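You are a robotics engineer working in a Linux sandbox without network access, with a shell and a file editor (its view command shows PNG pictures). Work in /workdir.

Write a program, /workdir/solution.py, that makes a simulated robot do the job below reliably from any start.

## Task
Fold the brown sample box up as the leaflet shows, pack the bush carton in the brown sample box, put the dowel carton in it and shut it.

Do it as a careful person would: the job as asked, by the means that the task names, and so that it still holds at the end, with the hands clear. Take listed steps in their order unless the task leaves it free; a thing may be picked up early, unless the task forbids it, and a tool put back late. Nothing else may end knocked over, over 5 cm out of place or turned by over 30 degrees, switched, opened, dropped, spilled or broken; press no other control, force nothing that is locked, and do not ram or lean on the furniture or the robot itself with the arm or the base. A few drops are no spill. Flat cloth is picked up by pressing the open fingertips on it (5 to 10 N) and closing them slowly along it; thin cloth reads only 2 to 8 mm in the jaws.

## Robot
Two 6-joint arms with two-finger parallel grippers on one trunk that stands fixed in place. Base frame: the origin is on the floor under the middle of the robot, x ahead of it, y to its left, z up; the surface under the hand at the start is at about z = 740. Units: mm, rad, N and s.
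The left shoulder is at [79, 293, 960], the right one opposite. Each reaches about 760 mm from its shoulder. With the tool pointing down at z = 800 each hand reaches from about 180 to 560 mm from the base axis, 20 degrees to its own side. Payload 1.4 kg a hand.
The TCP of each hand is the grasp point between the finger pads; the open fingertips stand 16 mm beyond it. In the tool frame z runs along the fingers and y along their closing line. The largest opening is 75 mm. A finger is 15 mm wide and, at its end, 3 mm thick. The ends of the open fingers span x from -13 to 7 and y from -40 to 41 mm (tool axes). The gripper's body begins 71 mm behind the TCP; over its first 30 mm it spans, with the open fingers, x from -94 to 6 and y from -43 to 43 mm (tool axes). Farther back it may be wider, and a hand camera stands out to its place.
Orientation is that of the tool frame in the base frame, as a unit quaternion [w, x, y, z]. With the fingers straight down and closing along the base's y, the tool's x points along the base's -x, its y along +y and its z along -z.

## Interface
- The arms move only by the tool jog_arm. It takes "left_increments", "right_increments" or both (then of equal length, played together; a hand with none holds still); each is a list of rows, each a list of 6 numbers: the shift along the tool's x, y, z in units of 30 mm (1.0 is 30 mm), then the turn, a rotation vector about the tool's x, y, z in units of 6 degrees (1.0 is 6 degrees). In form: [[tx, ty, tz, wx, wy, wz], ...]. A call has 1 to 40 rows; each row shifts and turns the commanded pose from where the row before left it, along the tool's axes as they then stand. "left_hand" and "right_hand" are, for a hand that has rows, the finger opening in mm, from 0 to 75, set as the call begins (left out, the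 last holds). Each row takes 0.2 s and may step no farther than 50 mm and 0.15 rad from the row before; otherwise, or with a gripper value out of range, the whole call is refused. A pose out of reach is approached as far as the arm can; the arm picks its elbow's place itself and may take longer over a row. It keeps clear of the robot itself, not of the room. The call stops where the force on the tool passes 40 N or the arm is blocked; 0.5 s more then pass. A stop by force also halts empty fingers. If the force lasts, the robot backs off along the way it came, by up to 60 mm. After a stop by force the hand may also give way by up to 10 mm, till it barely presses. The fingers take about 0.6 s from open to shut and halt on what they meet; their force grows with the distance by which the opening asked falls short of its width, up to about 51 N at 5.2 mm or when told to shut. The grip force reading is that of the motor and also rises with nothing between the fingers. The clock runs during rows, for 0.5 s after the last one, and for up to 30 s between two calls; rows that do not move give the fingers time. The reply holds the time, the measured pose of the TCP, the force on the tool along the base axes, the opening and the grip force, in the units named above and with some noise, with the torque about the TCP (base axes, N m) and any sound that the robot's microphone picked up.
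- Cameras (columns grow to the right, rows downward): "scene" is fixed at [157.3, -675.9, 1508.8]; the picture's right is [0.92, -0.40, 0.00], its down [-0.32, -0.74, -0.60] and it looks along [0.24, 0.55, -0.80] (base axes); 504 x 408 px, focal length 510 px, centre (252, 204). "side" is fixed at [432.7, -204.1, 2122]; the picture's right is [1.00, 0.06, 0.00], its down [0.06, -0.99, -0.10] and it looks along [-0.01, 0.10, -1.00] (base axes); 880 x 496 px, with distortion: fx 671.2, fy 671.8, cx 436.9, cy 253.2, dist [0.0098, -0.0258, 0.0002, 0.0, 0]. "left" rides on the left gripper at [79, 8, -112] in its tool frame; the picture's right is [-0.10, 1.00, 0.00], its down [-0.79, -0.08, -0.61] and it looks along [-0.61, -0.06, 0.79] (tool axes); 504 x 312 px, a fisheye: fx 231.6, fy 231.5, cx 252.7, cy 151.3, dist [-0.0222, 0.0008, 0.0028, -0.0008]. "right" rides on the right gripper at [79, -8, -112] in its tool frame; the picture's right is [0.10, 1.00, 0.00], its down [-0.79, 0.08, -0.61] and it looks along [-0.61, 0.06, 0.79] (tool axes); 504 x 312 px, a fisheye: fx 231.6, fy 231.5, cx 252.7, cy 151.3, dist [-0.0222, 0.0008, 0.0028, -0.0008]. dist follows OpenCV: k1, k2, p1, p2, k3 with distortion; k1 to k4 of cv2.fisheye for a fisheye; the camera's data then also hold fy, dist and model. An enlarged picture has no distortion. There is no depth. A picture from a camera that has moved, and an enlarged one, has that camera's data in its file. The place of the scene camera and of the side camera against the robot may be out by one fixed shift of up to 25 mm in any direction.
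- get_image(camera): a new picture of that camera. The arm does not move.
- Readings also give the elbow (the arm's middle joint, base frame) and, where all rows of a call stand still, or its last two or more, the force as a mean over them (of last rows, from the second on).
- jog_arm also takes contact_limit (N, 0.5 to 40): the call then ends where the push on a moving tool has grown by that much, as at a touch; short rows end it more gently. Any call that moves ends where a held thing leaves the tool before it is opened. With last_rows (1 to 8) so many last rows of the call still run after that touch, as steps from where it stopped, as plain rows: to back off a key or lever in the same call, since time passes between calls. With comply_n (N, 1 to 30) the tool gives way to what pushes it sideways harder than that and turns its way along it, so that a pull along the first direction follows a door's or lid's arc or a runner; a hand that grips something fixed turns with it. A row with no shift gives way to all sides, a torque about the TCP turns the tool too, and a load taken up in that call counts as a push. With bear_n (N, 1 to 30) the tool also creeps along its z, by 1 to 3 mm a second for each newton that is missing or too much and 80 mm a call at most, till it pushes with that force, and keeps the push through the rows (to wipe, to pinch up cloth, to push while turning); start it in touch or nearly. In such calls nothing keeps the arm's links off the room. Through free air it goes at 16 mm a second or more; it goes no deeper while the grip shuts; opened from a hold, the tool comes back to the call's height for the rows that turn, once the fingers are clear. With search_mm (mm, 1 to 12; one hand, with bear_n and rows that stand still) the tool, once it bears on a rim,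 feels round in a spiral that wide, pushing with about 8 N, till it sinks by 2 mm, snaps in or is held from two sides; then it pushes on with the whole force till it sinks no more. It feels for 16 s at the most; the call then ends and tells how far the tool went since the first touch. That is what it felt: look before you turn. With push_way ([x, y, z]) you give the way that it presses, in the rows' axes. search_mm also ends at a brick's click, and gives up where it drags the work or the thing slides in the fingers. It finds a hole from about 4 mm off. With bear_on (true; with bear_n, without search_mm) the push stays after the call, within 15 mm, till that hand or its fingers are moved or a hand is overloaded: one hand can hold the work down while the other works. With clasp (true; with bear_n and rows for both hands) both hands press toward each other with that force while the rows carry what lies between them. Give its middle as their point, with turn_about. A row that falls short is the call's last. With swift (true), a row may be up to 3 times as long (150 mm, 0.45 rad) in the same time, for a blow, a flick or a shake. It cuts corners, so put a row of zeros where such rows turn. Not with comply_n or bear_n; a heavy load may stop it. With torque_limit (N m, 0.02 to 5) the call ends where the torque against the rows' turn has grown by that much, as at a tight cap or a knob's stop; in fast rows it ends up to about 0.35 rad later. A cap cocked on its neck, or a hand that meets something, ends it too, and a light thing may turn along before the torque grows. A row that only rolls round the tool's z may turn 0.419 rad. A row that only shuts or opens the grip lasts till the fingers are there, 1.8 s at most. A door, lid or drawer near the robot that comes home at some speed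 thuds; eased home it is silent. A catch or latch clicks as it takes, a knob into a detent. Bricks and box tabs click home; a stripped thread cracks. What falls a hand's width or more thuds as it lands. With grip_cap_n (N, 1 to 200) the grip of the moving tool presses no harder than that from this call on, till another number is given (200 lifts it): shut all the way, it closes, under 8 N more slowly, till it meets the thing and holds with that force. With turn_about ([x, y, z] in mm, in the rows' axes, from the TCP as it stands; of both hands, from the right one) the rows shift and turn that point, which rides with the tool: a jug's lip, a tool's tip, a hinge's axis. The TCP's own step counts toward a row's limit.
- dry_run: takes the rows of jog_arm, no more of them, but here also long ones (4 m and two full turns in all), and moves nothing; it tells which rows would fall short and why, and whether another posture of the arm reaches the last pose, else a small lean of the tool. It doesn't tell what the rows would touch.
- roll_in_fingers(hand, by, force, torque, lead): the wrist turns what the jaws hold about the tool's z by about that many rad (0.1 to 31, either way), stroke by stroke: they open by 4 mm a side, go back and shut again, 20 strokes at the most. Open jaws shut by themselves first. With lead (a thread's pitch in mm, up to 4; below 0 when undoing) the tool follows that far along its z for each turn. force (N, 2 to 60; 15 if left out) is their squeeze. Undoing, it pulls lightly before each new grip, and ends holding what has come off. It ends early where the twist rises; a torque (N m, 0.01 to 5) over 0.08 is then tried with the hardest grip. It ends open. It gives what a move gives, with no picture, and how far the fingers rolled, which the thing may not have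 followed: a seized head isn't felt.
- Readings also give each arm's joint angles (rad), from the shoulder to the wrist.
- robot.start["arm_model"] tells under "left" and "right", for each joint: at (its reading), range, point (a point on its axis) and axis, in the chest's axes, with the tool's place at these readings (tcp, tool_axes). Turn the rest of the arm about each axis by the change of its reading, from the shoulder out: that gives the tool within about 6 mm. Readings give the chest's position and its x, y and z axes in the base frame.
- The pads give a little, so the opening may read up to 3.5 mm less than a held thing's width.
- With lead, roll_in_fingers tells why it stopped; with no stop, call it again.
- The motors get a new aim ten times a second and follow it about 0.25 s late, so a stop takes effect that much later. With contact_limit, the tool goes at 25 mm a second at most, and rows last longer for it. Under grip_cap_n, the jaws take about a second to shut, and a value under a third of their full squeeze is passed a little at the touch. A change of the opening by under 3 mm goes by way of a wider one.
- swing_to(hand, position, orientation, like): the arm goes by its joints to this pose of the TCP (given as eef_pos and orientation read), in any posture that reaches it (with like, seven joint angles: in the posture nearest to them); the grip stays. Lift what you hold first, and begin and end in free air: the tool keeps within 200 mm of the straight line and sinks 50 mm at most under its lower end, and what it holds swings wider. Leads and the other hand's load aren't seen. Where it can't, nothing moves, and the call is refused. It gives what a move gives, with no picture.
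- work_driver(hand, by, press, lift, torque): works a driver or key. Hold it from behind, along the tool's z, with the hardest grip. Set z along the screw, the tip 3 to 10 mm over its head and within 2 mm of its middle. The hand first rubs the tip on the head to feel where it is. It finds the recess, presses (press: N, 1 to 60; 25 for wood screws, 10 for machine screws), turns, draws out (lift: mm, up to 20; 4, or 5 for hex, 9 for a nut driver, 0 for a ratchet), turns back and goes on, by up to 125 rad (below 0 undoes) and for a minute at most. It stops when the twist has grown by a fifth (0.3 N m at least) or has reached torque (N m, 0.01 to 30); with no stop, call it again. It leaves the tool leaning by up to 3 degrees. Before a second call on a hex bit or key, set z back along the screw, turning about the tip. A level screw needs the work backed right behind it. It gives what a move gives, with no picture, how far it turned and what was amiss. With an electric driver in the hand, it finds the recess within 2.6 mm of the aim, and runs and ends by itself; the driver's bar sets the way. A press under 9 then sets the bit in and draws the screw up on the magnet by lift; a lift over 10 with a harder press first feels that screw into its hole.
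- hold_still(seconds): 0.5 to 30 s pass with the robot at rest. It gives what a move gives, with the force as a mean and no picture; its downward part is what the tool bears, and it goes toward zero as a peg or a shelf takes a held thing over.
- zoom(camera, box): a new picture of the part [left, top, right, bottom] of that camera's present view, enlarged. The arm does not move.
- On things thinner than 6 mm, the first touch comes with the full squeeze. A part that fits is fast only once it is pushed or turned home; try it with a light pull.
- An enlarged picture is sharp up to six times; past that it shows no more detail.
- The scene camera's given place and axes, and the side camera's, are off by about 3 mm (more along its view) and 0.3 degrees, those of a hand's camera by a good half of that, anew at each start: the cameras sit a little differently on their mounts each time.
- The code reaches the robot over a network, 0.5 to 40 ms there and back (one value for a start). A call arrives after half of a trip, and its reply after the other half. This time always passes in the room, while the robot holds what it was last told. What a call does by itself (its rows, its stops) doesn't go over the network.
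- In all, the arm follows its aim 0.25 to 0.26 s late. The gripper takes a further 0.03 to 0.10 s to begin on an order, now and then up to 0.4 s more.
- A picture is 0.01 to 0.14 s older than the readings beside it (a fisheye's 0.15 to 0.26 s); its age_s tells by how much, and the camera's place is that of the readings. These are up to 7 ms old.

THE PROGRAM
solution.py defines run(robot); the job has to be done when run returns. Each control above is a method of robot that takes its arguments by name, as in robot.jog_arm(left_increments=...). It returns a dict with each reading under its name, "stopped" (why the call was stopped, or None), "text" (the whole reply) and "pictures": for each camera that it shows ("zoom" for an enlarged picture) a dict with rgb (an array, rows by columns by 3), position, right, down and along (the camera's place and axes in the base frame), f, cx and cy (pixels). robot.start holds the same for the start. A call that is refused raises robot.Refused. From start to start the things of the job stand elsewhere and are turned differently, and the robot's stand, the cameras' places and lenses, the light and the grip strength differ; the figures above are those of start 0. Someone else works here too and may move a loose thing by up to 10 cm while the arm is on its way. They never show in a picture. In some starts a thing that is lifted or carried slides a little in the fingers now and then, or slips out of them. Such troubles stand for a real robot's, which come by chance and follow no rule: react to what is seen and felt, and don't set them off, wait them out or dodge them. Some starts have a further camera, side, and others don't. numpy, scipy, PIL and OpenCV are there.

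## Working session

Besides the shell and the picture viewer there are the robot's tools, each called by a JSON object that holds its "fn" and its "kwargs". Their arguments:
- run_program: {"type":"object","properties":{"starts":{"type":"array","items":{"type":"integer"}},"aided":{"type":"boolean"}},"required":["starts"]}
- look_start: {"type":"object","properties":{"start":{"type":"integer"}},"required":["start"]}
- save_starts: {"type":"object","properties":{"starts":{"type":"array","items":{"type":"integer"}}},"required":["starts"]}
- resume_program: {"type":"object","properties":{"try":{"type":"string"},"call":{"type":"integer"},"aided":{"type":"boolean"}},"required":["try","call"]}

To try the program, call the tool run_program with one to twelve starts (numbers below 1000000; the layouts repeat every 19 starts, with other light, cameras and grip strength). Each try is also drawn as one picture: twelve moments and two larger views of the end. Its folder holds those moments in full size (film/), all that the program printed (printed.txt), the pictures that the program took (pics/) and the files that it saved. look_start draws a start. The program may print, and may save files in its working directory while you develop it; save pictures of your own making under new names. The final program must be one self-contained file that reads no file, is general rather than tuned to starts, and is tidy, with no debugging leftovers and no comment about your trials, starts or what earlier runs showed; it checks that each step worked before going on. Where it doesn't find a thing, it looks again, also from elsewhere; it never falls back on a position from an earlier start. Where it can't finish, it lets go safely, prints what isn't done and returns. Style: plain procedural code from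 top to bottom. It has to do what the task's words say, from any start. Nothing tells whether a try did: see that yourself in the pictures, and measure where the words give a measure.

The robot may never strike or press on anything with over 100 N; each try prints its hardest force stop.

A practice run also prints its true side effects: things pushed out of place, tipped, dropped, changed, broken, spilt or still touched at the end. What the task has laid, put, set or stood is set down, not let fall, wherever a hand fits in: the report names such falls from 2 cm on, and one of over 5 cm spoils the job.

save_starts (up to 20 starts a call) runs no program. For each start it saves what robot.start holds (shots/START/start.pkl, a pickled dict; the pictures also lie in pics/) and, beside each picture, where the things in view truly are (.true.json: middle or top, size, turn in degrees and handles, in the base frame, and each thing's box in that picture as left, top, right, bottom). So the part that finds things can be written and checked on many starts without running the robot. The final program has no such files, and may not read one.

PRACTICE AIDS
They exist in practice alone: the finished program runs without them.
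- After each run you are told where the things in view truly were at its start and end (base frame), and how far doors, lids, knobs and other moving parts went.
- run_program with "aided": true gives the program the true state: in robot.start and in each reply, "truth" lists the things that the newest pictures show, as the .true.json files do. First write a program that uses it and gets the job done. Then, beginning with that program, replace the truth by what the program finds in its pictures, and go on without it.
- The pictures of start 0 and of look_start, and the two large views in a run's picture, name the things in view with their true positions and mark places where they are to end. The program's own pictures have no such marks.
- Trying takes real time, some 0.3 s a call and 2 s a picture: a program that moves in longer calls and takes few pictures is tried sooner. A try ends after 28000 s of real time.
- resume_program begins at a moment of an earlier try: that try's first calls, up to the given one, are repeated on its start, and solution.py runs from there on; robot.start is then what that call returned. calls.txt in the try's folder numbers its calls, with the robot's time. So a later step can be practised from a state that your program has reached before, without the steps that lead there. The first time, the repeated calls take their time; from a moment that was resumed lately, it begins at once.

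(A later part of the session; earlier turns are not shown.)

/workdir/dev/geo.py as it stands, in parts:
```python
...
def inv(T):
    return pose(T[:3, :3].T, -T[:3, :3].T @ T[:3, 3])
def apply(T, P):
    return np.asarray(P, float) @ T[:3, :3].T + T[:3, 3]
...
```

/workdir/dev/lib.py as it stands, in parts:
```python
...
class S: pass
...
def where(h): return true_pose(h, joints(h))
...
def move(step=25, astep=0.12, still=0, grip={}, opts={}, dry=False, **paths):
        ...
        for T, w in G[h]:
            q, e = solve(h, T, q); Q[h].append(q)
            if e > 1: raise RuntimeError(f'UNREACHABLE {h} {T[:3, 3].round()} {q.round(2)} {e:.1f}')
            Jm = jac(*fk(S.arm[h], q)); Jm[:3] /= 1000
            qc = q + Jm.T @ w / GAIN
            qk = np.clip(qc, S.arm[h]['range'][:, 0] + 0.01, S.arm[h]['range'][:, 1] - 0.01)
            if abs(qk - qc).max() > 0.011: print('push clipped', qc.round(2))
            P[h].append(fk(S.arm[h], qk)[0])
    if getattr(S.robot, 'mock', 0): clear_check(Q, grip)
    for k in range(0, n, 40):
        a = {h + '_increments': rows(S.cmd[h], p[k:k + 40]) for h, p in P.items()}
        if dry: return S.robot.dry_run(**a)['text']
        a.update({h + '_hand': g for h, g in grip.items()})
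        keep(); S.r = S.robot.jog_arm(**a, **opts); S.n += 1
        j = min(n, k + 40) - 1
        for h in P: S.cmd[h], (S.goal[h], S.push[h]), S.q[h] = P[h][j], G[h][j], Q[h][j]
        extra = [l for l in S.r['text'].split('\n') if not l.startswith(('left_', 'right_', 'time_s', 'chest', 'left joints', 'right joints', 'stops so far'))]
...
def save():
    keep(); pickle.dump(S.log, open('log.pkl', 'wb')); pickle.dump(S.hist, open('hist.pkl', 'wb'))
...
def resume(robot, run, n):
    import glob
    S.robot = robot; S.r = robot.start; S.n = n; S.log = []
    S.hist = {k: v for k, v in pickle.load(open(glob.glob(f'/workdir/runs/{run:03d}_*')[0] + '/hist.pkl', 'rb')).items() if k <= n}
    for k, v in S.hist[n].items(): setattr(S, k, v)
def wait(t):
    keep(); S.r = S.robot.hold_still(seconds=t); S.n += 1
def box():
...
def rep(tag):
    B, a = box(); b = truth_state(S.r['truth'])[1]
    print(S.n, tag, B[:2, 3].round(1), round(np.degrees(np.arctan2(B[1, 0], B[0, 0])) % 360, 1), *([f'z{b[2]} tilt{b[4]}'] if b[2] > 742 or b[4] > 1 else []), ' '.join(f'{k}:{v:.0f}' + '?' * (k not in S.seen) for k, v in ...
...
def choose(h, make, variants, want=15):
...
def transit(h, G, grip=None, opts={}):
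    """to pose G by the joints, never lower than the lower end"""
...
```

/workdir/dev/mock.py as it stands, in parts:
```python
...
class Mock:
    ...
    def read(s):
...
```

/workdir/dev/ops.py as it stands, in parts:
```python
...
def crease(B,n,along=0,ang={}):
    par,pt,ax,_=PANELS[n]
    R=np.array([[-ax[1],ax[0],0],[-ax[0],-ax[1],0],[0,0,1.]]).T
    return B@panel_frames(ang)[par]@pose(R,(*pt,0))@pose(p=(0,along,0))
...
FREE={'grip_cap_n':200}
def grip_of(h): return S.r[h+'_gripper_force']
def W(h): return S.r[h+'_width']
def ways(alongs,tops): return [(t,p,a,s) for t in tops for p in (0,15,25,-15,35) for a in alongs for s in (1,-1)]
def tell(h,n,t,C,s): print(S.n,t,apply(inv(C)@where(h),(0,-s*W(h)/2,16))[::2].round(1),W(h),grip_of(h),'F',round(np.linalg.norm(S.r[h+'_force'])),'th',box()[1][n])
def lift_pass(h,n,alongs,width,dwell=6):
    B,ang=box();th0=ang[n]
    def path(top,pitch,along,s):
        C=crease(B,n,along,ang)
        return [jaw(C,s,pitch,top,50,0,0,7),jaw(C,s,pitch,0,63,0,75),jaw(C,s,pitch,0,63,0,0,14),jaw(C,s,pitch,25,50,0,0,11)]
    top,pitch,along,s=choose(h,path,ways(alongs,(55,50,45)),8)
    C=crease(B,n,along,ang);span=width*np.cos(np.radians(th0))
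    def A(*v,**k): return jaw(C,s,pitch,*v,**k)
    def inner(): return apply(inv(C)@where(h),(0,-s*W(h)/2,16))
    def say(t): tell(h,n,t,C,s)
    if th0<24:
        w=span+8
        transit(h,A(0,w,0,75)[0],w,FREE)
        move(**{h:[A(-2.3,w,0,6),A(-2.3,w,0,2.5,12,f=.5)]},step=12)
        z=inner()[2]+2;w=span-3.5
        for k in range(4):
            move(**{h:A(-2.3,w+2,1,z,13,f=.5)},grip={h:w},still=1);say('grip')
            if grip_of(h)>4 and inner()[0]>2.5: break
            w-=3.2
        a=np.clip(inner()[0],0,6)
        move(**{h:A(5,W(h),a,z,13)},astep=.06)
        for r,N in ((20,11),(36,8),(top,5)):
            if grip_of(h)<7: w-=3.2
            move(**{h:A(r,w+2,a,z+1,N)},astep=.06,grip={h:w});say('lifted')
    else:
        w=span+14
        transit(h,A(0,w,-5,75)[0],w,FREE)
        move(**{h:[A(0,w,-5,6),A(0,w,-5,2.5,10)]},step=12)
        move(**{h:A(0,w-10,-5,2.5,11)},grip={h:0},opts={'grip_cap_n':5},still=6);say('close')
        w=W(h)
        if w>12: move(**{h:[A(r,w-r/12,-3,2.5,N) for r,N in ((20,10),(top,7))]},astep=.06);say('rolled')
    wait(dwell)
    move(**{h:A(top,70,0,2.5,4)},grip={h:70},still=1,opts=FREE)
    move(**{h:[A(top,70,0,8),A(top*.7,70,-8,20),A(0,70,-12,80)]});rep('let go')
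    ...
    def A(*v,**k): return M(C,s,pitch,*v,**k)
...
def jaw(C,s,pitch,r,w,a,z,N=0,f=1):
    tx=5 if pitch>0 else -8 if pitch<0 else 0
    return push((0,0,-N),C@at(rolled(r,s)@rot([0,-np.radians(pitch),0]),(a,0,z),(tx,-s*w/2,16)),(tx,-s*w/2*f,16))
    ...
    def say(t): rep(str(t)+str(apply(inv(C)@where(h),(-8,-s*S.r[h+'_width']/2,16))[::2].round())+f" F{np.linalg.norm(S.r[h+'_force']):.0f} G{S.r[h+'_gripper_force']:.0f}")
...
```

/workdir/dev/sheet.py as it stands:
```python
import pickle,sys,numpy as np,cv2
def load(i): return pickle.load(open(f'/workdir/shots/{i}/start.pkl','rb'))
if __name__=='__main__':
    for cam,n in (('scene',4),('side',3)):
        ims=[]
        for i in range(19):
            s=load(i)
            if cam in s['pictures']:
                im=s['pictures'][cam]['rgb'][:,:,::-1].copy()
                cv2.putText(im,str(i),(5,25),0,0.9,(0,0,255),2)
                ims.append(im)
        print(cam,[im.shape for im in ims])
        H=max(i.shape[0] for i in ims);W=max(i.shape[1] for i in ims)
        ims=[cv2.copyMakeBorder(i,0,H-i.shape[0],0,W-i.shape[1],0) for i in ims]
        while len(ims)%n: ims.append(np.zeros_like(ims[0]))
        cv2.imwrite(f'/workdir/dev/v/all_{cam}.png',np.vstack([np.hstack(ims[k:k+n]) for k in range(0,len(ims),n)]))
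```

{"fn": "resume_program", "kwargs": {"try": "046_start0", "call": 202, "aided": true}}

```text
start 0: the program crashed; ended at 490 s after 15 calls; force stops 0; side effects: none; picture: runs/047_start0/film.png
truly, at the start (base frame, mm): brown sample box middle [389.0, -144.0, 741.0], turned -175.0 degrees; bush carton middle [468.0, 199.0, 748.0], turned 18.0 degrees; brown sample box inside top [389.0, -146.0, 743.0], turned -175.0 degrees; dowel carton middle [366.0, 298.0, 748.0], turned -1.0 degrees; brown sample box inner wall middle [376.0, 21.0, 741.0], turned to -0.0 degrees (shut 90.0, open 0.0); brown sample box wall top middle [378.0, -10.0, 741.0], turned to -0.0 degrees (shut 90.0, open 0.0); brown sample box right side middle [270.0, -154.0, 741.0], turned to -0.0 degrees (shut 90.0, open 0.0); brown sample box right front ear middle [262.0, -52.0, 741.0], turned to -0.0 degrees (shut 90.0, open 0.0); brown sample box front wall middle [381.0, -40.0, 741.0], turned to -0.0 degrees (shut 90.0, open 0.0); brown sample box right back ear middle [279.0, -256.0, 741.0], turned to 0.0 degrees (shut 90.0, open 0.0); brown sample box left front ear middle [499.0, -32.0, 741.0], turned to -0.0 degrees (shut 90.0, open 0.0); brown sample box back wall middle [398.0, -248.0, 741.0], turned to -0.0 degrees (shut 90.0, open 0.0); brown sample box left side middle [508.0, -135.0, 741.0], turned to -0.0 degrees (shut 90.0, open 0.0); brown sample box right lid wing middle [298.0, -359.0, 741.0], turned to 0.0 degrees (shut 90.0, open 0.0); brown sample box lid middle [406.0, -347.0, 741.0], turned to 0.0 degrees (shut 90.0, open 0.0); brown sample box left back ear middle [516.0, -237.0, 741.0], turned to 0.0 degrees (shut 90.0, open 0.0)
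truly, at the end (base frame, mm): brown sample box middle [395.0, -17.0, 742.0], turned 173.0 degrees; bush carton middle [482.0, 285.0, 748.0], turned -1.0 degrees; brown sample box inside top [395.0, -19.0, 743.0], turned 173.0 degrees; dowel carton middle [366.0, 298.0, 748.0], turned -1.0 degrees; brown sample box left lid wing middle [476.0, -236.0, 743.0], turned to 3.3 degrees (shut 90.0, open 0.0); brown sample box lid middle [369.0, -219.0, 741.0], turned to 0.1 degrees (shut 90.0, open 0.0); brown sample box left back ear middle [448.0, -102.0, 770.0], turned to 81.8 degrees (shut 90.0, open 0.0); brown sample box lid flap middle [357.0, -312.0, 742.0], turned to 0.2 degrees (shut 90.0, open 0.0); brown sample box back wall middle [382.0, -120.0, 742.0], turned to -0.1 degrees (shut 90.0, open 0.0); box leaflet middle [678.0, -158.0, 873.0], turned -88.0 degrees; brown sample box left side middle [486.0, -29.0, 769.0], turned to 88.9 degrees (shut 90.0, open 0.0); brown sample box right back ear middle [323.0, -86.0, 770.0], turned to 80.9 degrees (shut 90.0, open 0.0); brown sample box right lid wing middle [262.0, -208.0, 742.0], turned to 0.2 degrees (shut 90.0, open 0.0); brown sample box right side middle [304.0, -5.0, 769.0], turned to 88.9 degrees (shut 90.0, open 0.0); brown sample box right front ear middle [342.0, 64.0, 770.0], turned to 89.6 degrees (shut 90.0, open 0.0); brown sample box wall top middle [404.0, 56.0, 797.0], turned to 81.2 degrees (shut 90.0, open 0.0)
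truly, parts that move: brown sample box inner wall turns from 90 (shut) to 0 (open) degrees: -0 at the start, -0 to 124.1 on the way, 98 at the end; brown sample box wall top turns from 90 (shut) to 0 (open) degrees: -0 at the start, -0 to 81.8 on the way, 81.2 at the end; brown sample box right side turns from 90 (shut) to 0 (open) degrees: -0 at the start, -0 to 89 on the way, 88.9 at the end; brown sample box right front ear turns from 90 (shut) to 0 (open) degrees: -0 at the start, -0 to 90 on the way, 89.6 at the end; brown sample box front wall turns from 90 (shut) to 0 (open) degrees: -0 at the start, -0 to 90.6 on the way, 89.6 at the end; brown sample box right back ear turns from 90 (shut) to 0 (open) degrees: 0 at the start, 0 to 81 on the way, 80.9 at the end; brown sample box left front ear turns from 90 (shut) to 0 (open) degrees: -0 at the start, -0 to 90 on the way, 89.6 at the end; brown sample box back wall turns from 90 (shut) to 0 (open) degrees: -0 at the start, -0.3 to 0.2 on the way, -0.1 at the end
  JOINT 203 left [0.58 1.06 0.94 1.49 1.39 0.32]
choose right ((13, 'body'), (55, 0, -220, 1))
208 grip [-0.3 -0.3] 45.1 8.0 F 13 th 1.1
209 grip [ 1.4 -0.2] 42.0 9.7 F 13 th 1.5
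210 grip [ 3.1 -0.1] 38.2 5.4 F 14 th 1.9
212 lifted [0.5 0.6] 33.8 0.1 F 11 th 1.4
213 lifted [1.3 2.3] 30.3 0.0 F 8 th 1.5
214 lifted [2.6 3.4] 26.9 0.1 F 10 th 1.9
217 let go [395.  -17.1] 172.5 side+:89 side-:89 fear+:90 fear-:90 bear+:81 bear-:82 front:90? top:81? inner:98? wing-:3 w 40.2 69.9
Traceback (most recent call last):
  File "solution.py", line 8, in run
    crease_it(h,'wing-',(-220,-205,-235),47.2,75,(65,60,55))
    ~~~~~~~~~^^^^^^^^^^^^^^^^^^^^^^^^^^^^^^^^^^^^^^^^^^^^^^^
  File "/workdir/dev/ops.py", line 119, in crease_it
    if getattr(S.robot,'mock',0): S.robot.ang[n]=30 if a<24 else 47 if a<40 else 88;S.r=S.robot.read()
                                  ~~~~~~~~~~~^^^
TypeError: 'function' object does not support item assignment
```

```bash
cd /workdir/dev; python3 - <<'E'
s=open('lib.py').read()
s=s.replace("if getattr(S.robot, 'mock', 0): clear_check","if getattr(S.robot, 'mock', 0) == 1: clear_check")
open('lib.py','w').write(s)
s=open('ops.py').read()
s=s.replace("if getattr(S.robot,'mock',0):","if getattr(S.robot,'mock',0)==1:")
a=s.index("def tell(");b=s.index("def lift_pass")
s=s[:a]+'''def tell(h,n,t,C,s):
    T=inv(C)@where(h);i,o=apply(T,(0,-s*W(h)/2,16))[::2],apply(T,(0,s*W(h)/2,16))[::2];y=s*T[:3,1]
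    print(S.n,t,'in',i.round(1),'out',o.round(1),'roll %.1f'%np.degrees(np.arctan2(y[2],y[0])),'w',W(h),'G',grip_of(h),'F',round(np.linalg.norm(S.r[h+'_force'])),'th',box()[1][n])
'''+s[b:]
a=s.index("        w=span+8\n");b=s.index("    else:\n        w=span+14")
s=s[:a]+'''        w=span+8;r0=-np.degrees(3/(span-3))
        transit(h,A(0,w,-2,75)[0],w,FREE)
        move(**{h:[A(-7,w,-2,12),A(-7,w,-2,3+0*np.radians(7)*w+2,8,f=-1)]},step=12);say('outer')
        move(**{h:A(1,w,-2,1,8,f=1)},astep=.05);say('inner')
        move(**{h:A(r0,w,-2,1,13,f=.2)},astep=.05);say('both')
        z=inner()[2]+.5;w=span-3.5
        for k in range(3):
            move(**{h:A(r0,w,span/2+2-w/2,z,13,f=.2)},grip={h:w},still=1);say('grip')
            if grip_of(h)>4 and inner()[0]>2.5: break
            w-=3.2
        a=np.clip(inner()[0],0,7)
        move(**{h:A(5,W(h),a,z+1,13)},astep=.06);say('five')
        for r,N in ((20,11),(36,8),(top,5)):
            if grip_of(h)<7: w-=3.2
            move(**{h:A(r,w+2,a,z+2,N)},astep=.06,grip={h:w});say('lifted')
'''+s[b:]
open('ops.py','w').write(s)
E
python3 mock.py "(395,-18,172.9)" | grep -v -E "^[0-9]+ "
```

```text
  JOINT 203 left [0.58 1.06 0.94 1.49 1.39 0.32]
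choose right ((13, 'body'), (55, 0, -220, 1))
  JOINT 216 right [ 0.09  0.91  2.7  -1.48  1.72  1.72]
choose right ((13, 'body'), (55, 0, -220, 1))
choose right ((12, 'body'), (65, -15, -220, -1))
choose right ((10, 'body'), (55, -15, 220, 1))
choose right ((10, 'body'), (55, -15, 220, 1))
choose right ((12, 'joint3'), (60, -15, 220, -1))
choose right ((53, 'body'), (55, 0, 0, -1))
choose right ((53, 'body'), (55, 0, 0, -1))
choose right ((43, 'joint3'), (60, 0, 0, -1))
mock done
```

{"fn": "resume_program", "kwargs": {"try": "046_start0", "call": 202, "aided": true}}

```text
start 0: the program ran to its end; ended at 707 s after 105 calls; force stops 0; side effects: none; picture: runs/048_start0/film.png
truly, at the start (base frame, mm): brown sample box middle [389.0, -144.0, 741.0], turned -175.0 degrees; bush carton middle [468.0, 199.0, 748.0], turned 18.0 degrees; brown sample box inside top [389.0, -146.0, 743.0], turned -175.0 degrees; dowel carton middle [366.0, 298.0, 748.0], turned -1.0 degrees; brown sample box inner wall middle [376.0, 21.0, 741.0], turned to -0.0 degrees (shut 90.0, open 0.0); brown sample box wall top middle [378.0, -10.0, 741.0], turned to -0.0 degrees (shut 90.0, open 0.0); brown sample box right side middle [270.0, -154.0, 741.0], turned to -0.0 degrees (shut 90.0, open 0.0); brown sample box right front ear middle [262.0, -52.0, 741.0], turned to -0.0 degrees (shut 90.0, open 0.0); brown sample box front wall middle [381.0, -40.0, 741.0], turned to -0.0 degrees (shut 90.0, open 0.0); brown sample box right back ear middle [279.0, -256.0, 741.0], turned to 0.0 degrees (shut 90.0, open 0.0); brown sample box left front ear middle [499.0, -32.0, 741.0], turned to -0.0 degrees (shut 90.0, open 0.0); brown sample box back wall middle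 [398.0, -248.0, 741.0], turned to -0.0 degrees (shut 90.0, open 0.0); brown sample box left side middle [508.0, -135.0, 741.0], turned to -0.0 degrees (shut 90.0, open 0.0); brown sample box right lid wing middle [298.0, -359.0, 741.0], turned to 0.0 degrees (shut 90.0, open 0.0); brown sample box lid middle [406.0, -347.0, 741.0], turned to 0.0 degrees (shut 90.0, open 0.0); brown sample box left back ear middle [516.0, -237.0, 741.0], turned to 0.0 degrees (shut 90.0, open 0.0)
truly, at the end (base frame, mm): brown sample box middle [409.0, -28.0, 742.0], turned 170.0 degrees; bush carton middle [482.0, 285.0, 748.0], turned -1.0 degrees; brown sample box inside top [408.0, -30.0, 743.0], turned 170.0 degrees; dowel carton middle [366.0, 298.0, 748.0], turned -1.0 degrees; brown sample box lid flap middle [359.0, -302.0, 764.0], turned to 80.5 degrees (shut 90.0, open 0.0); brown sample box lid middle [373.0, -228.0, 741.0], turned to 0.2 degrees (shut 90.0, open 0.0); brown sample box left lid wing middle [464.0, -248.0, 761.0], turned to 72.0 degrees (shut 90.0, open 0.0); brown sample box right lid wing middle [286.0, -216.0, 762.0], turned to 87.6 degrees (shut 90.0, open 0.0); brown sample box back wall middle [390.0, -131.0, 742.0], turned to -0.3 degrees (shut 90.0, open 0.0); brown sample box left back ear middle [457.0, -116.0, 770.0], turned to 81.4 degrees (shut 90.0, open 0.0); brown sample box right back ear middle [333.0, -94.0, 770.0], turned to 80.5 degrees (shut 90.0, open 0.0); brown sample box left side middle [499.0, -44.0, 769.0], turned to 88.7 degrees (shut 90.0, open 0.0); brown sample box right side middle [318.0, -12.0, 769.0], turned to 88.7 degrees (shut 90.0, open 0.0); brown sample box wall top middle [422.0, 44.0, 797.0], turned to 80.9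 degrees (shut 90.0, open 0.0); box leaflet middle [678.0, -158.0, 873.0], turned -88.0 degrees; brown sample box front wall middle [422.0, 47.0, 769.0], turned to 89.6 degrees (shut 90.0, open 0.0)
truly, parts that move: brown sample box inner wall turns from 90 (shut) to 0 (open) degrees: -0 at the start, -0 to 98.3 on the way, 98.3 at the end; brown sample box wall top turns from 90 (shut) to 0 (open) degrees: -0 at the start, -0 to 81.2 on the way, 80.9 at the end; brown sample box right side turns from 90 (shut) to 0 (open) degrees: -0 at the start, -0 to 89 on the way, 88.7 at the end; brown sample box right front ear turns from 90 (shut) to 0 (open) degrees: -0 at the start, -0 to -0 on the way, -0 at the end; brown sample box front wall turns from 90 (shut) to 0 (open) degrees: -0 at the start, -0 to 89.6 on the way, 89.6 at the end; brown sample box right back ear turns from 90 (shut) to 0 (open) degrees: 0 at the start, 0 to 81 on the way, 80.5 at the end; brown sample box left front ear turns from 90 (shut) to 0 (open) degrees: -0 at the start, -0 to -0 on the way, -0 at the end; brown sample box back wall turns from 90 (shut) to 0 (open) degrees: -0 at the start, -0.9 to 0.1 on the way, -0.3 at the end
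 89.3
267 let go [401.6 -17.5] 171.5 side+:89 side-:89 fear+:90? fear-:90? bear+:81 bear-:82 front:90 top:81 inner:98 wing+:51 wing-:86 w 40.2 70.5
choose right ((13, 'joint3'), (60, -15, 220, -1))
270 pinch in [-7.4 16.6] out [12.2 16.8] roll 0.5 w 19.6 G 3.4 F 3 th 57.3
271 over in [-21.1   8.3] out [-19.8  10.5] roll 58.2 w 2.6 G 17.7 F 9 th 148.4
275 let go [406.  -19.2] 170.4 side+:89 side-:89 fear+:90? fear-:90? bear+:81 bear-:82 front:90 top:81 inner:98 wing+:88 wing-:86 w 40.2 45.2
choose right ((51, 'body'), (55, 0, 0, -1))
277 outer in [-0.7  6.1] out [53.1 -0.1] roll -6.6 w 54.1 G 0.0 F 8 th 0.6
278 inner in [-0.5  1.7] out [53.7  2.6] roll 0.9 w 54.2 G 0.1 F 9 th 0.6
279 both in [1.5 1.2] out [55.5 -0.8] roll -2.1 w 54.1 G 0.0 F 14 th 0.6
280 grip in [7.  1.3] out [50.2 -0.9] roll -2.9 w 43.2 G 0.4 F 12 th 0.5
281 grip in [8.  1.2] out [49.6 -0.8] roll -2.7 w 41.7 G 7.1 F 12 th 0.6
282 five in [6.9 1.7] out [48.3  4.9] roll 4.4 w 41.6 G 7.7 F 13 th 7.4
283 lifted in [5.6 3.5] out [44.9 17.1] roll 19.1 w 41.6 G 7.2 F 12 th 22.1
284 lifted in [4.4 5.5] out [37.8 28.8] roll 34.9 w 40.8 G 3.4 F 9 th 38.0
285 lifted in [5.4 6. ] out [26.5 35.6] roll 54.5 w 36.4 G 0.1 F 7 th 11.0
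288 let go [407.  -20.4] 170.3 side+:89 side-:89 fear+:90? fear-:90? bear+:81 bear-:82 front:90 top:81 inner:98? wing+:88 wing-:72 flap:11 w 40.2 70.3
choose right ((51, 'body'), (55, 0, 0, -1))
290 outer in [-0.1  5.7] out [52.7 -0.2] roll -6.4 w 53.2 G 0.1 F 8 th 11.4
291 inner in [-0.5  1.6] out [52.8  2.3] roll 0.8 w 53.3 G 0.0 F 9 th 11.4
292 both in [1.  1.1] out [54.2 -1. ] roll -2.3 w 53.2 G 0.1 F 14 th 11.4
293 grip in [5.6 1. ] out [49.8 -0.8] roll -2.3 w 44.3 G 11.4 F 11 th 11.4
294 five in [4.6 1.4] out [48.5  4.7] roll 4.2 w 44.1 G 9.8 F 12 th 18.0
295 lifted in [3.3 2.9] out [44.6 16.8] roll 18.6 w 43.6 G 6.6 F 8 th 32.9
296 lifted in [2.9 4.2] out [37.3 28.2] roll 34.9 w 41.9 G 10.9 F 11 th 49.8
297 lifted in [2.3 6.1] out [26.6 39.5] roll 54.0 w 41.3 G 9.8 F 7 th 69.2
300 let go [406.6 -22.4] 170.5 side+:89 side-:89 fear+:90? fear-:90? bear+:81 bear-:82 front:90 top:81 inner:98? wing+:88 wing-:72 flap:38 w 40.2 70.3
choose right ((51, 'body'), (55, 0, 0, -1))
303 close in [-1.3  1.3] out [37.3  1.7] roll 0.6 w 38.6 G 4.0 F 10 th 40.7
304 rolled in [-2.3  5.5] out [ 7.2 18.3] roll 53.4 w 15.9 G 4.4 F 4 th 123.0
307 let go [408.7 -28.2] 169.8 side+:89 side-:89 fear+:90? fear-:90? bear+:80 bear-:81 front:90 top:81 inner:98? wing+:88 wing-:72 flap:80 w 40.2 69.5
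```

```bash
cd /workdir; head -60 runs/048_start0/printed.txt | cut -c1-170
```

```text
choose right ((13, 'body'), (55, 0, -220, 1))
207 outer in [-7.4  5.2] out [46.8 -2.3] roll -8.0 w 54.7 G 0.0 F 7 th 0.3
208 inner in [-6.1  1.2] out [48.6  1.3] roll 0.1 w 54.7 G 0.0 F 8 th 0.3
209 both in [-6.7  0.6] out [47.7 -3.6] roll -4.5 w 54.6 G 0.1 F 14 th 0.3
210 grip in [2.9 0. ] out [46.4 -3. ] roll -3.9 w 43.7 G 0.3 F 12 th 0.0
211 grip in [ 4.4 -0.1] out [45.6 -3. ] roll -4.1 w 41.3 G 3.8 F 11 th -0.0
212 grip in [ 5.9 -0.4] out [44.5 -3. ] roll -3.9 w 38.7 G 7.6 F 12 th 0.1
213 five in [5.4 1. ] out [44.   4.1] roll 4.6 w 38.7 G 7.0 F 13 th 8.2
214 lifted in [3.9 1. ] out [38.9 13.3] roll 19.2 w 37.1 G 0.0 F 12 th 0.1
215 lifted in [4.5 2.4] out [31.9 21.8] roll 35.3 w 33.5 G 0.1 F 5 th 0.1
216 lifted in [5.3 3.4] out [22.9 28. ] roll 54.4 w 30.2 G 0.2 F 7 th 0.1
219 let go [395.  -17.9] 172.5 side+:89 side-:89 fear+:90? fear-:90? bear+:81 bear-:82 front:90? top:81 inner:98 w 40.2 70.1
choose right ((11, 'body'), (55, 0, -220, 1))
221 outer in [-7.3  5.2] out [47.1 -2.4] roll -7.9 w 55.0 G 0.1 F 10 th 0.5
222 inner in [-6.6  0.8] out [48.5  0.8] roll 0.0 w 55.1 G 0.0 F 9 th 0.7
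223 both in [-6.8  0.9] out [47.9 -3.6] roll -4.7 w 54.9 G 0.0 F 13 th 0.7
224 grip in [ 2.5 -0.4] out [46.3 -3.3] roll -3.8 w 43.9 G 1.0 F 13 th 0.5
225 grip in [ 4.  -0.4] out [45.  -3.2] roll -3.9 w 41.1 G 5.6 F 12 th 0.5
226 five in [3.6 0.6] out [44.6  3.7] roll 4.3 w 41.1 G 5.3 F 13 th 8.4
227 lifted in [3.  2.9] out [40.2 16. ] roll 19.4 w 39.4 G 11.7 F 11 th 23.4
228 lifted in [2.4 3.8] out [34.4 26.8] roll 35.5 w 39.4 G 11.4 F 12 th 39.2
229 lifted in [4.4 6.1] out [26.9 38.4] roll 55.1 w 39.3 G 10.1 F 10 th 58.2
232 let go [399.3 -16.8] 172.1 side+:89 side-:89 fear+:90? fear-:90? bear+:81 bear-:82 front:90? top:81 inner:98 wing-:31 w 40.2 70.1
choose right ((13, 'body'), (55, 0, -220, 1))
235 close in [-6.8  0.8] out [39.1  0.5] roll -0.4 w 45.9 G 5.4 F 11 th 31.4
236 rolled in [-1.5  6. ] out [17.8 33.3] roll 54.8 w 33.5 G 5.7 F 10 th 91.3
239 let go [404.2 -16. ] 171.7 side+:89 side-:89 fear+:90? fear-:90? bear+:81 bear-:82 front:90? top:81 inner:98 wing-:53 w 40.2 69.5
choose right ((20, 'body'), (65, -15, -220, -1))
242 pinch in [-12.1  13.3] out [ 6.5 13. ] roll -0.9 w 18.6 G 1.2 F 6 th 62.2
243 over in [-18.3   6.8] out [-16.7  10.1] roll 64.2 w 3.6 G 16.6 F 17 th 150.6
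247 let go [404.7 -14. ] 171.3 side+:89 side-:89 fear+:90? fear-:90? bear+:81 bear-:82 front:90? top:81 inner:98 wing-:86 w 40.2 44.9
choose right ((11, 'joint3'), (55, -15, 235, 1))
249 outer in [-2.8  8.5] out [51.7  1.9] roll -6.9 w 54.9 G 0.1 F 12 th 0.3
250 inner in [-3.  4.] out [51.9  4.3] roll 0.3 w 54.9 G 0.1 F 10 th 0.3
251 both in [-2.3  3.8] out [52.4  1. ] roll -2.9 w 54.7 G 0.1 F 15 th 0.3
252 grip in [2.2 4. ] out [47.3  1.4] roll -3.2 w 45.2 G 8.2 F 12 th 0.3
253 grip in [5.5 3.9] out [46.9  1.4] roll -3.4 w 41.5 G 5.5 F 12 th 0.3
254 five in [4.6 4.2] out [45.8  7.2] roll 4.2 w 41.3 G 5.9 F 10 th 7.5
255 lifted in [4.2 5.5] out [41.6 18.4] roll 19.1 w 39.5 G 11.3 F 10 th 22.7
256 lifted in [3.1 7. ] out [35.5 29.7] roll 35.0 w 39.5 G 10.2 F 9 th 38.2
257 lifted in [0.8 8. ] out [23.9 39.6] roll 53.7 w 39.1 G 8.0 F 9 th 56.8
260 let go [404.  -15.1] 171.1 side+:89 side-:89 fear+:90? fear-:90? bear+:81 bear-:82 front:90 top:81 inner:98 wing+:30 wing-:86 w 40.2 69.9
choose right ((12, 'body'), (55, -15, 235, 1))
263 close in [-1.4  4. ] out [42.2  4.5] roll 0.6 w 43.6 G 4.4 F 10 th 30.4
264 rolled in [-4.3 13. ] out [12.8 36.5] roll 53.9 w 29.1 G 9.1 F 11 th 89.3
267 let go [401.6 -17.5] 171.5 side+:89 side-:89 fear+:90? fear-:90? bear+:81 bear-:82 front:90 top:81 inner:98 wing+:51 wing-:86 w 40.2 70.5
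choose right ((13, 'joint3'), (60, -15, 220, -1))
270 pinch in [-7.4 16.6] out [12.2 16.8] roll 0.5 w 19.6 G 3.4 F 3 th 57.3
271 over in [-21.1   8.3] out [-19.8  10.5] roll 58.2 w 2.6 G 17.7 F 9 th 148.4
275 let go [406.  -19.2] 170.4 side+:89 side-:89 fear+:90? fear-:90? bear+:81 bear-:82 front:90 top:81 inner:98 wing+:88 wing-:86 w 40.2 45.2
choose right ((51, 'body'), (55, 0, 0, -1))
277 outer in [-0.7  6.1] out [53.1 -0.1] roll -6.6 w 54.1 G 0.0 F 8 th 0.6
278 inner in [-0.5  1.7] out [53.7  2.6] roll 0.9 w 54.2 G 0.1 F 9 th 0.6
279 both in [1.5 1.2] out [55.5 -0.8] roll -2.1 w 54.1 G 0.0 F 14 th 0.6
280 grip in [7.  1.3] out [50.2 -0.9] roll -2.9 w 43.2 G 0.4 F 12 th 0.5
281 grip in [8.  1.2] out [49.6 -0.8] roll -2.7 w 41.7 G 7.1 F 12 th 0.6
282 five in [6.9 1.7] out [48.3  4.9] roll 4.4 w 41.6 G 7.7 F 13 th 7.4
283 lifted in [5.6 3.5] out [44.9 17.1] roll 19.1 w 41.6 G 7.2 F 12 th 22.1
284 lifted in [4.4 5.5] out [37.8 28.8] roll 34.9 w 40.8 G 3.4 F 9 th 38.0
285 lifted in [5.4 6. ] out [26.5 35.6] roll 54.5 w 36.4 G 0.1 F 7 th 11.0
```

View /workdir/runs/048_start0/film.png

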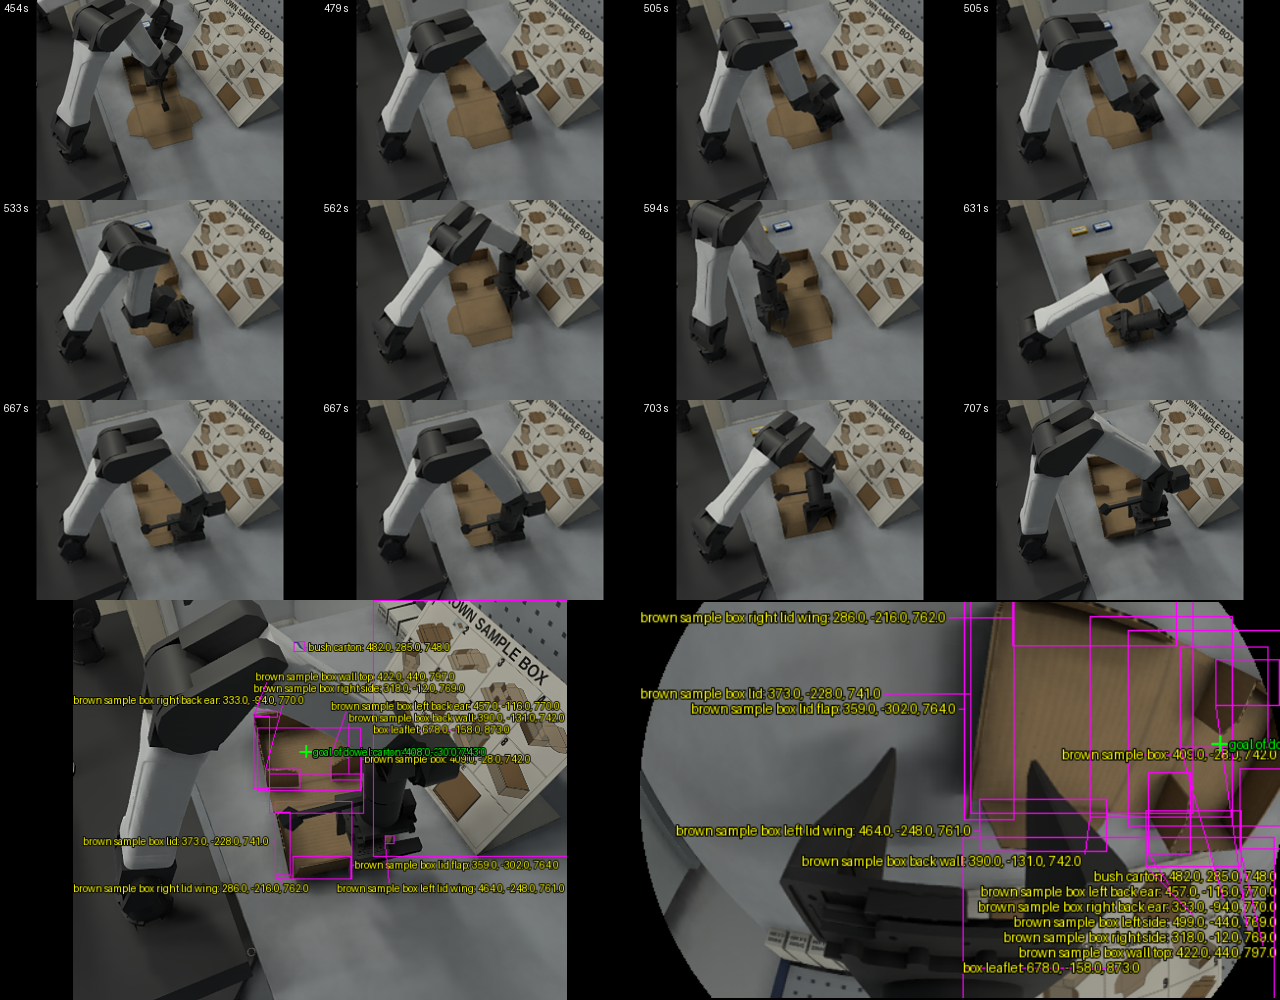

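```bash
cd /workdir
cd dev; cat >> ops.py <<'E'
def flatten(h,n,alongs,width,th,dwell=7):
    B,ang=box();a=-width-4
    def path(top,pitch,along,s):
        C=crease(B,n,along,ang);return [jaw(C,s,pitch,8,75,a,80),jaw(C,s,pitch,8,75,a,2,12),jaw(C,s,pitch,top,60,a,2,12)]
    top,pitch,along,s=choose(h,path,ways(alongs,(30,)),8)
    C=crease(B,n,along,ang)
    def A(*v,**k): return jaw(C,s,pitch,*v,**k)
    def say(t): tell(h,n,t,C,s)
    transit(h,A(6,75,a+8,80)[0],75,FREE)
    move(**{h:[A(6,75,a+8,30),A(8,75,a,10),A(8,75,a,2,12)]},step=15);say('anchor')
    move(**{h:A(30,75,a,2,12)},astep=.08);say('roll')
    for w in (60,45,32):
        move(**{h:A(30,w,a,2,12)},grip={h:w},still=1);say('close')
    r=np.degrees(np.arctan2(-(a+28)*np.tan(np.radians(180-th)),28))
    move(**{h:A(r,30,a,2,12,f=0)},astep=.08,still=1);say('flat')
    wait(dwell);say('wait')
    move(**{h:A(25,50,a,2,8)},grip={h:50})
    move(**{h:A(15,75,a,2,6)},grip={h:75})
    move(**{h:[A(5,75,a,8),A(0,75,a+8,20),A(0,75,a+8,80)]});rep('let go')
E
cat > ../solution.py <<'E'
import sys; sys.path.insert(0,'/workdir/dev')
from ops import *
def run(robot):
  try:
    resume(robot,48,307)
    h='right'
    flatten(h,'flap',(0,20,-20),46.7,178)
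    flatten(h,'wing-',(-210,-200,-220),47.2,158)
    wait(10);rep('later')
  finally: save()
E
python3 mock.py "(408.7,-28.2,169.8)" | grep -v -E "^[0-9]+ "
```

```text
choose right ((63, 'body'), (30, 0, 0, -1))
choose right ((37, 'joint5'), (30, 0, -210, 1))
mock done
```

{"fn": "resume_program", "kwargs": {"try": "048_start0", "call": 307, "aided": true}}

```text
start 0: the program ran to its end; ended at 764 s after 23 calls; force stops 0; side effects: none; picture: runs/049_start0/film.png
truly, at the start (base frame, mm): brown sample box middle [389.0, -144.0, 741.0], turned -175.0 degrees; bush carton middle [468.0, 199.0, 748.0], turned 18.0 degrees; brown sample box inside top [389.0, -146.0, 743.0], turned -175.0 degrees; dowel carton middle [366.0, 298.0, 748.0], turned -1.0 degrees; brown sample box inner wall middle [376.0, 21.0, 741.0], turned to -0.0 degrees (shut 90.0, open 0.0); brown sample box wall top middle [378.0, -10.0, 741.0], turned to -0.0 degrees (shut 90.0, open 0.0); brown sample box right side middle [270.0, -154.0, 741.0], turned to -0.0 degrees (shut 90.0, open 0.0); brown sample box right front ear middle [262.0, -52.0, 741.0], turned to -0.0 degrees (shut 90.0, open 0.0); brown sample box front wall middle [381.0, -40.0, 741.0], turned to -0.0 degrees (shut 90.0, open 0.0); brown sample box right back ear middle [279.0, -256.0, 741.0], turned to 0.0 degrees (shut 90.0, open 0.0); brown sample box left front ear middle [499.0, -32.0, 741.0], turned to -0.0 degrees (shut 90.0, open 0.0); brown sample box back wall middle [398.0, -248.0, 741.0], turned to -0.0 degrees (shut 90.0, open 0.0); brown sample box left side middle [508.0, -135.0, 741.0], turned to -0.0 degrees (shut 90.0, open 0.0); brown sample box right lid wing middle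 [298.0, -359.0, 741.0], turned to 0.0 degrees (shut 90.0, open 0.0); brown sample box lid middle [406.0, -347.0, 741.0], turned to 0.0 degrees (shut 90.0, open 0.0); brown sample box left back ear middle [516.0, -237.0, 741.0], turned to 0.0 degrees (shut 90.0, open 0.0)
truly, at the end (base frame, mm): brown sample box middle [409.0, -21.0, 741.0], turned 170.0 degrees; bush carton middle [482.0, 285.0, 748.0], turned -1.0 degrees; brown sample box inside top [409.0, -23.0, 743.0], turned 170.0 degrees; dowel carton middle [366.0, 298.0, 748.0], turned -1.0 degrees; brown sample box left lid wing middle [459.0, -240.0, 762.0], turned to 89.4 degrees (shut 90.0, open 0.0); brown sample box lid middle [373.0, -221.0, 741.0], turned to -0.0 degrees (shut 90.0, open 0.0); brown sample box lid flap middle [360.0, -297.0, 764.0], turned to 74.0 degrees (shut 90.0, open 0.0); brown sample box left back ear middle [458.0, -108.0, 770.0], turned to 81.3 degrees (shut 90.0, open 0.0); brown sample box back wall middle [391.0, -123.0, 741.0], turned to -0.0 degrees (shut 90.0, open 0.0); brown sample box right lid wing middle [286.0, -209.0, 762.0], turned to 87.6 degrees (shut 90.0, open 0.0); brown sample box right back ear middle [333.0, -87.0, 770.0], turned to 80.5 degrees (shut 90.0, open 0.0); brown sample box left side middle [500.0, -37.0, 769.0], turned to 88.7 degrees (shut 90.0, open 0.0); box leaflet middle [678.0, -158.0, 873.0], turned -88.0 degrees; brown sample box right side middle [319.0, -5.0, 769.0], turned to 88.7 degrees (shut 90.0, open 0.0); brown sample box wall top middle [422.0, 51.0, 797.0], turned to 80.8 degrees (shut 90.0, open 0.0); brown sample box inner wall middle [422.0, 48.0, 770.0], turned to 98.4 degrees (shut 90.0, open 0.0)
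truly, parts that move: brown sample box inner wall turns from 90 (shut) to 0 (open) degrees: -0 at the start, -0 to 98.4 on the way, 98.4 at the end; brown sample box wall top turns from 90 (shut) to 0 (open) degrees: -0 at the start, -0 to 81.2 on the way, 80.8 at the end; brown sample box right side turns from 90 (shut) to 0 (open) degrees: -0 at the start, -0 to 89 on the way, 88.7 at the end; brown sample box right front ear turns from 90 (shut) to 0 (open) degrees: -0 at the start, -0 to -0 on the way, -0 at the end; brown sample box front wall turns from 90 (shut) to 0 (open) degrees: -0 at the start, -0 to 89.6 on the way, 89.6 at the end; brown sample box right back ear turns from 90 (shut) to 0 (open) degrees: 0 at the start, 0 to 81 on the way, 80.5 at the end; brown sample box left front ear turns from 90 (shut) to 0 (open) degrees: -0 at the start, -0 to -0 on the way, -0 at the end; brown sample box back wall turns from 90 (shut) to 0 (open) degrees: -0 at the start, -0.9 to 0.1 on the way, -0 at the end
choose right ((63, 'body'), (30, 0, 0, -1))
309 anchor in [-46.3   2. ] out [27.2 13.4] roll 8.8 w 74.4 G 0.2 F 12 th 80.5
310 roll in [-48.5   3.3] out [15.7 40.2] roll 29.9 w 74.0 G 0.0 F 11 th 80.5
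311 close in [-41.4   3.2] out [ 9.3 34.2] roll 31.4 w 59.4 G 0.1 F 11 th 88.4
312 close in [-38.6   3. ] out [-0.5 26.8] roll 32.0 w 44.9 G 0.2 F 12 th 104.4
313 close in [-37.1   3.1] out [-10.7  19.8] roll 32.3 w 31.3 G 0.1 F 12 th 120.0
314 flat in [-33.3   2.4] out [-1.   5.9] roll 6.2 w 32.5 G 4.1 F 10 th 107.3
315 wait in [-33.2   2.2] out [-0.8  5.7] roll 6.2 w 32.6 G 4.1 F 13 th 104.2
318 let go [408.8 -21.7] 169.9 side+:89 side-:89 fear+:90? fear-:90? bear+:80 bear-:81 front:90 top:81 inner:98? wing+:88 wing-:72 flap:80 w 40.2 75.0
choose right ((33, 'joint5'), (30, 0, -210, 1))
320 anchor in [-56.7   0.9] out [17.7  9.6] roll 6.7 w 74.9 G 0.1 F 12 th 72.0
321 roll in [-58.    1.2] out [ 7.7 36.2] roll 28.0 w 74.4 G 0.0 F 20 th 84.5
322 close in [-55.2   1.3] out [-2.9 29.6] roll 28.4 w 59.5 G 0.1 F 17 th 101.3
323 close in [-54.1   0.5] out [-15.7  21.8] roll 29.0 w 43.9 G 0.0 F 16 th 119.4
324 close in [-52.5   0.8] out [-24.6  16.3] roll 29.1 w 31.9 G 0.2 F 15 th 141.1
325 flat in [-52.5   0.7] out [-22.1  10.8] roll 18.5 w 32.0 G 0.1 F 12 th 148.3
326 wait in [-52.5   0.7] out [-22.1  10.8] roll 18.5 w 32.0 G 0.1 F 13 th 148.3
329 let go [409.1 -20.8] 169.9 side+:89 side-:89 fear+:90? fear-:90? bear+:80 bear-:81 front:90? top:81 inner:98 wing+:88 wing-:89 flap:74 w 40.2 74.8
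330 later [409.1 -20.8] 169.9 side+:89 side-:89 fear+:90? fear-:90? bear+:80 bear-:81 front:90? top:81 inner:98 wing+:88 wing-:89 flap:74 w 40.2 74.8
```

```bash
cd /workdir/dev; python3 - <<'E'
s=open('ops.py').read()
s=s[:s.index("def flatten(")]+'''def flatten(h,n,alongs,width,th,dwell=7):
    B,ang=box();a=-width-8
    def path(top,pitch,along,s):
        C=crease(B,n,along,ang);return [jaw(C,s,pitch,8,75,a,80),jaw(C,s,pitch,8,75,a,2,12),jaw(C,s,pitch,top,60,a,2,12)]
    top,pitch,along,s=choose(h,path,ways(alongs,(30,)),8)
    C=crease(B,n,along,ang)
    def A(*v,**k): return jaw(C,s,pitch,*v,**k)
    def O(r,w,x,z,N): return jaw(C,s,pitch,r,-w,x,z,N)
    def say(t): tell(h,n,t,C,s)
    transit(h,A(6,75,a+12,80)[0],75,FREE)
    move(**{h:[A(6,75,a+12,30),A(8,75,a,10),A(8,75,a,2,12)]},step=15);say('anchor')
    move(**{h:A(30,75,a,2,12)},astep=.08);say('roll')
    for w in (65,55,45,35,25):
        move(**{h:A(30,w,a-3,2,12)},grip={h:w});say('close')
    z=3+28*np.tan(np.radians(180-th))
    move(**{h:O(15,45,-28,max(z,14),0)},grip={h:45},astep=.08);say('open')
    move(**{h:O(-2,45,-28,z-2,8*(z<6))},astep=.08,still=1);say('flat')
    wait(dwell);say('wait')
    move(**{h:[O(0,45,-20,25,0),O(0,45,10,30,0),O(0,45,15,80,0)]});rep('let go')
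'''
open('ops.py','w').write(s)
E
cat > ../solution.py <<'E'
import sys; sys.path.insert(0,'/workdir/dev')
from ops import *
def run(robot):
  try:
    resume(robot,49,330)
    h='right'
    flatten(h,'flap',(0,20,-20),46.7,178)
    wait(5);rep('later')
  finally: save()
E
python3 mock.py "(408.7,-21,169.8)" | grep -v -E "^[0-9]+ "
```

```text
choose right ((63, 'body'), (30, 0, 0, -1))
mock done
```

{"fn": "resume_program", "kwargs": {"try": "049_start0", "call": 330, "aided": true}}

```text
start 0: the program ran to its end; ended at 796 s after 13 calls; force stops 0; side effects: none; picture: runs/050_start0/film.png
truly, at the start (base frame, mm): brown sample box middle [389.0, -144.0, 741.0], turned -175.0 degrees; bush carton middle [468.0, 199.0, 748.0], turned 18.0 degrees; brown sample box inside top [389.0, -146.0, 743.0], turned -175.0 degrees; dowel carton middle [366.0, 298.0, 748.0], turned -1.0 degrees; brown sample box inner wall middle [376.0, 21.0, 741.0], turned to -0.0 degrees (shut 90.0, open 0.0); brown sample box wall top middle [378.0, -10.0, 741.0], turned to -0.0 degrees (shut 90.0, open 0.0); brown sample box right side middle [270.0, -154.0, 741.0], turned to -0.0 degrees (shut 90.0, open 0.0); brown sample box right front ear middle [262.0, -52.0, 741.0], turned to -0.0 degrees (shut 90.0, open 0.0); brown sample box front wall middle [381.0, -40.0, 741.0], turned to -0.0 degrees (shut 90.0, open 0.0); brown sample box right back ear middle [279.0, -256.0, 741.0], turned to 0.0 degrees (shut 90.0, open 0.0); brown sample box left front ear middle [499.0, -32.0, 741.0], turned to -0.0 degrees (shut 90.0, open 0.0); brown sample box back wall middle [398.0, -248.0, 741.0], turned to -0.0 degrees (shut 90.0, open 0.0); brown sample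 box left side middle [508.0, -135.0, 741.0], turned to -0.0 degrees (shut 90.0, open 0.0); brown sample box right lid wing middle [298.0, -359.0, 741.0], turned to 0.0 degrees (shut 90.0, open 0.0); brown sample box lid middle [406.0, -347.0, 741.0], turned to 0.0 degrees (shut 90.0, open 0.0); brown sample box left back ear middle [516.0, -237.0, 741.0], turned to 0.0 degrees (shut 90.0, open 0.0)
truly, at the end (base frame, mm): brown sample box middle [410.0, 2.0, 741.0], turned 170.0 degrees; bush carton middle [482.0, 285.0, 748.0], turned -1.0 degrees; brown sample box inside top [410.0, 0.0, 743.0], turned 170.0 degrees; dowel carton middle [366.0, 298.0, 748.0], turned -1.0 degrees; brown sample box lid flap middle [363.0, -272.0, 764.0], turned to 81.9 degrees (shut 90.0, open 0.0); brown sample box lid middle [375.0, -199.0, 741.0], turned to -0.0 degrees (shut 90.0, open 0.0); brown sample box left lid wing middle [461.0, -217.0, 762.0], turned to 89.3 degrees (shut 90.0, open 0.0); brown sample box right lid wing middle [288.0, -187.0, 762.0], turned to 87.6 degrees (shut 90.0, open 0.0); brown sample box back wall middle [392.0, -101.0, 741.0], turned to 0.0 degrees (shut 90.0, open 0.0); brown sample box left back ear middle [459.0, -86.0, 770.0], turned to 81.3 degrees (shut 90.0, open 0.0); brown sample box right back ear middle [335.0, -64.0, 770.0], turned to 80.4 degrees (shut 90.0, open 0.0); brown sample box left side middle [501.0, -14.0, 769.0], turned to 88.7 degrees (shut 90.0, open 0.0); brown sample box right side middle [319.0, 17.0, 769.0], turned to 88.7 degrees (shut 90.0, open 0.0); brown sample box wall top middle [423.0, 74.0, 797.0], turned to 80.7 degrees (shut 90.0, open 0.0); brown sample box front wall middle [423.0, 77.0, 769.0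], turned to 89.6 degrees (shut 90.0, open 0.0); box leaflet middle [678.0, -158.0, 873.0], turned -88.0 degrees
truly, parts that move: brown sample box inner wall turns from 90 (shut) to 0 (open) degrees: -0 at the start, -0 to 98.4 on the way, 98.4 at the end; brown sample box wall top turns from 90 (shut) to 0 (open) degrees: -0 at the start, -0 to 80.9 on the way, 80.7 at the end; brown sample box right side turns from 90 (shut) to 0 (open) degrees: -0 at the start, -0 to 88.7 on the way, 88.7 at the end; brown sample box right front ear turns from 90 (shut) to 0 (open) degrees: -0 at the start, -0 to -0 on the way, -0 at the end; brown sample box front wall turns from 90 (shut) to 0 (open) degrees: -0 at the start, -0 to 89.6 on the way, 89.6 at the end; brown sample box right back ear turns from 90 (shut) to 0 (open) degrees: 0 at the start, 0 to 80.5 on the way, 80.4 at the end; brown sample box left front ear turns from 90 (shut) to 0 (open) degrees: -0 at the start, -0 to -0 on the way, -0 at the end; brown sample box back wall turns from 90 (shut) to 0 (open) degrees: -0 at the start, -0.3 to -0 on the way, 0 at the end
choose right ((64, 'body'), (30, 0, 0, -1))
332 anchor in [-50.8   1.6] out [22.9 12.9] roll 8.8 w 74.5 G 0.1 F 11 th 74.0
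333 roll in [-52.5   2.4] out [11.6 39.6] roll 30.1 w 74.1 G 0.0 F 13 th 81.0
334 close in [-47.7   2.5] out [ 7.4 35.9] roll 31.2 w 64.5 G 0.1 F 13 th 88.4
335 close in [-45.6   2.7] out [ 1.  31.9] roll 32.1 w 54.9 G 0.0 F 11 th 99.6
336 close in [-43.5   2.7] out [-6.1 26.2] roll 32.2 w 44.2 G 0.1 F 12 th 110.4
337 close in [-42.6   2.5] out [-13.3  21.1] roll 32.3 w 34.7 G 0.0 F 11 th 121.4
338 close in [-40.9   2.7] out [-20.4  15.9] roll 32.8 w 24.4 G 0.1 F 13 th 141.1
339 open in [-62.2   4.2] out [-18.9  17.6] roll 17.3 w 45.4 G 0.0 F 2 th 99.5
340 flat in [-63.4   2. ] out [-18.2   1.9] roll -0.1 w 45.2 G 0.0 F 8 th 84.5
341 wait in [-63.4   2. ] out [-18.2   1.8] roll -0.3 w 45.2 G 0.1 F 7 th 84.4
342 let go [410.    1.6] 170.3 side+:89 side-:89 fear+:90? fear-:90? bear+:80 bear-:81 front:90 top:81 inner:98? wing+:88 wing-:89 flap:82 w 40.2 45.4
343 later [410.    1.6] 170.3 side+:89 side-:89 fear+:90? fear-:90? bear+:80 bear-:81 front:90 top:81 inner:98? wing+:88 wing-:89 flap:82 w 40.2 45.4
```

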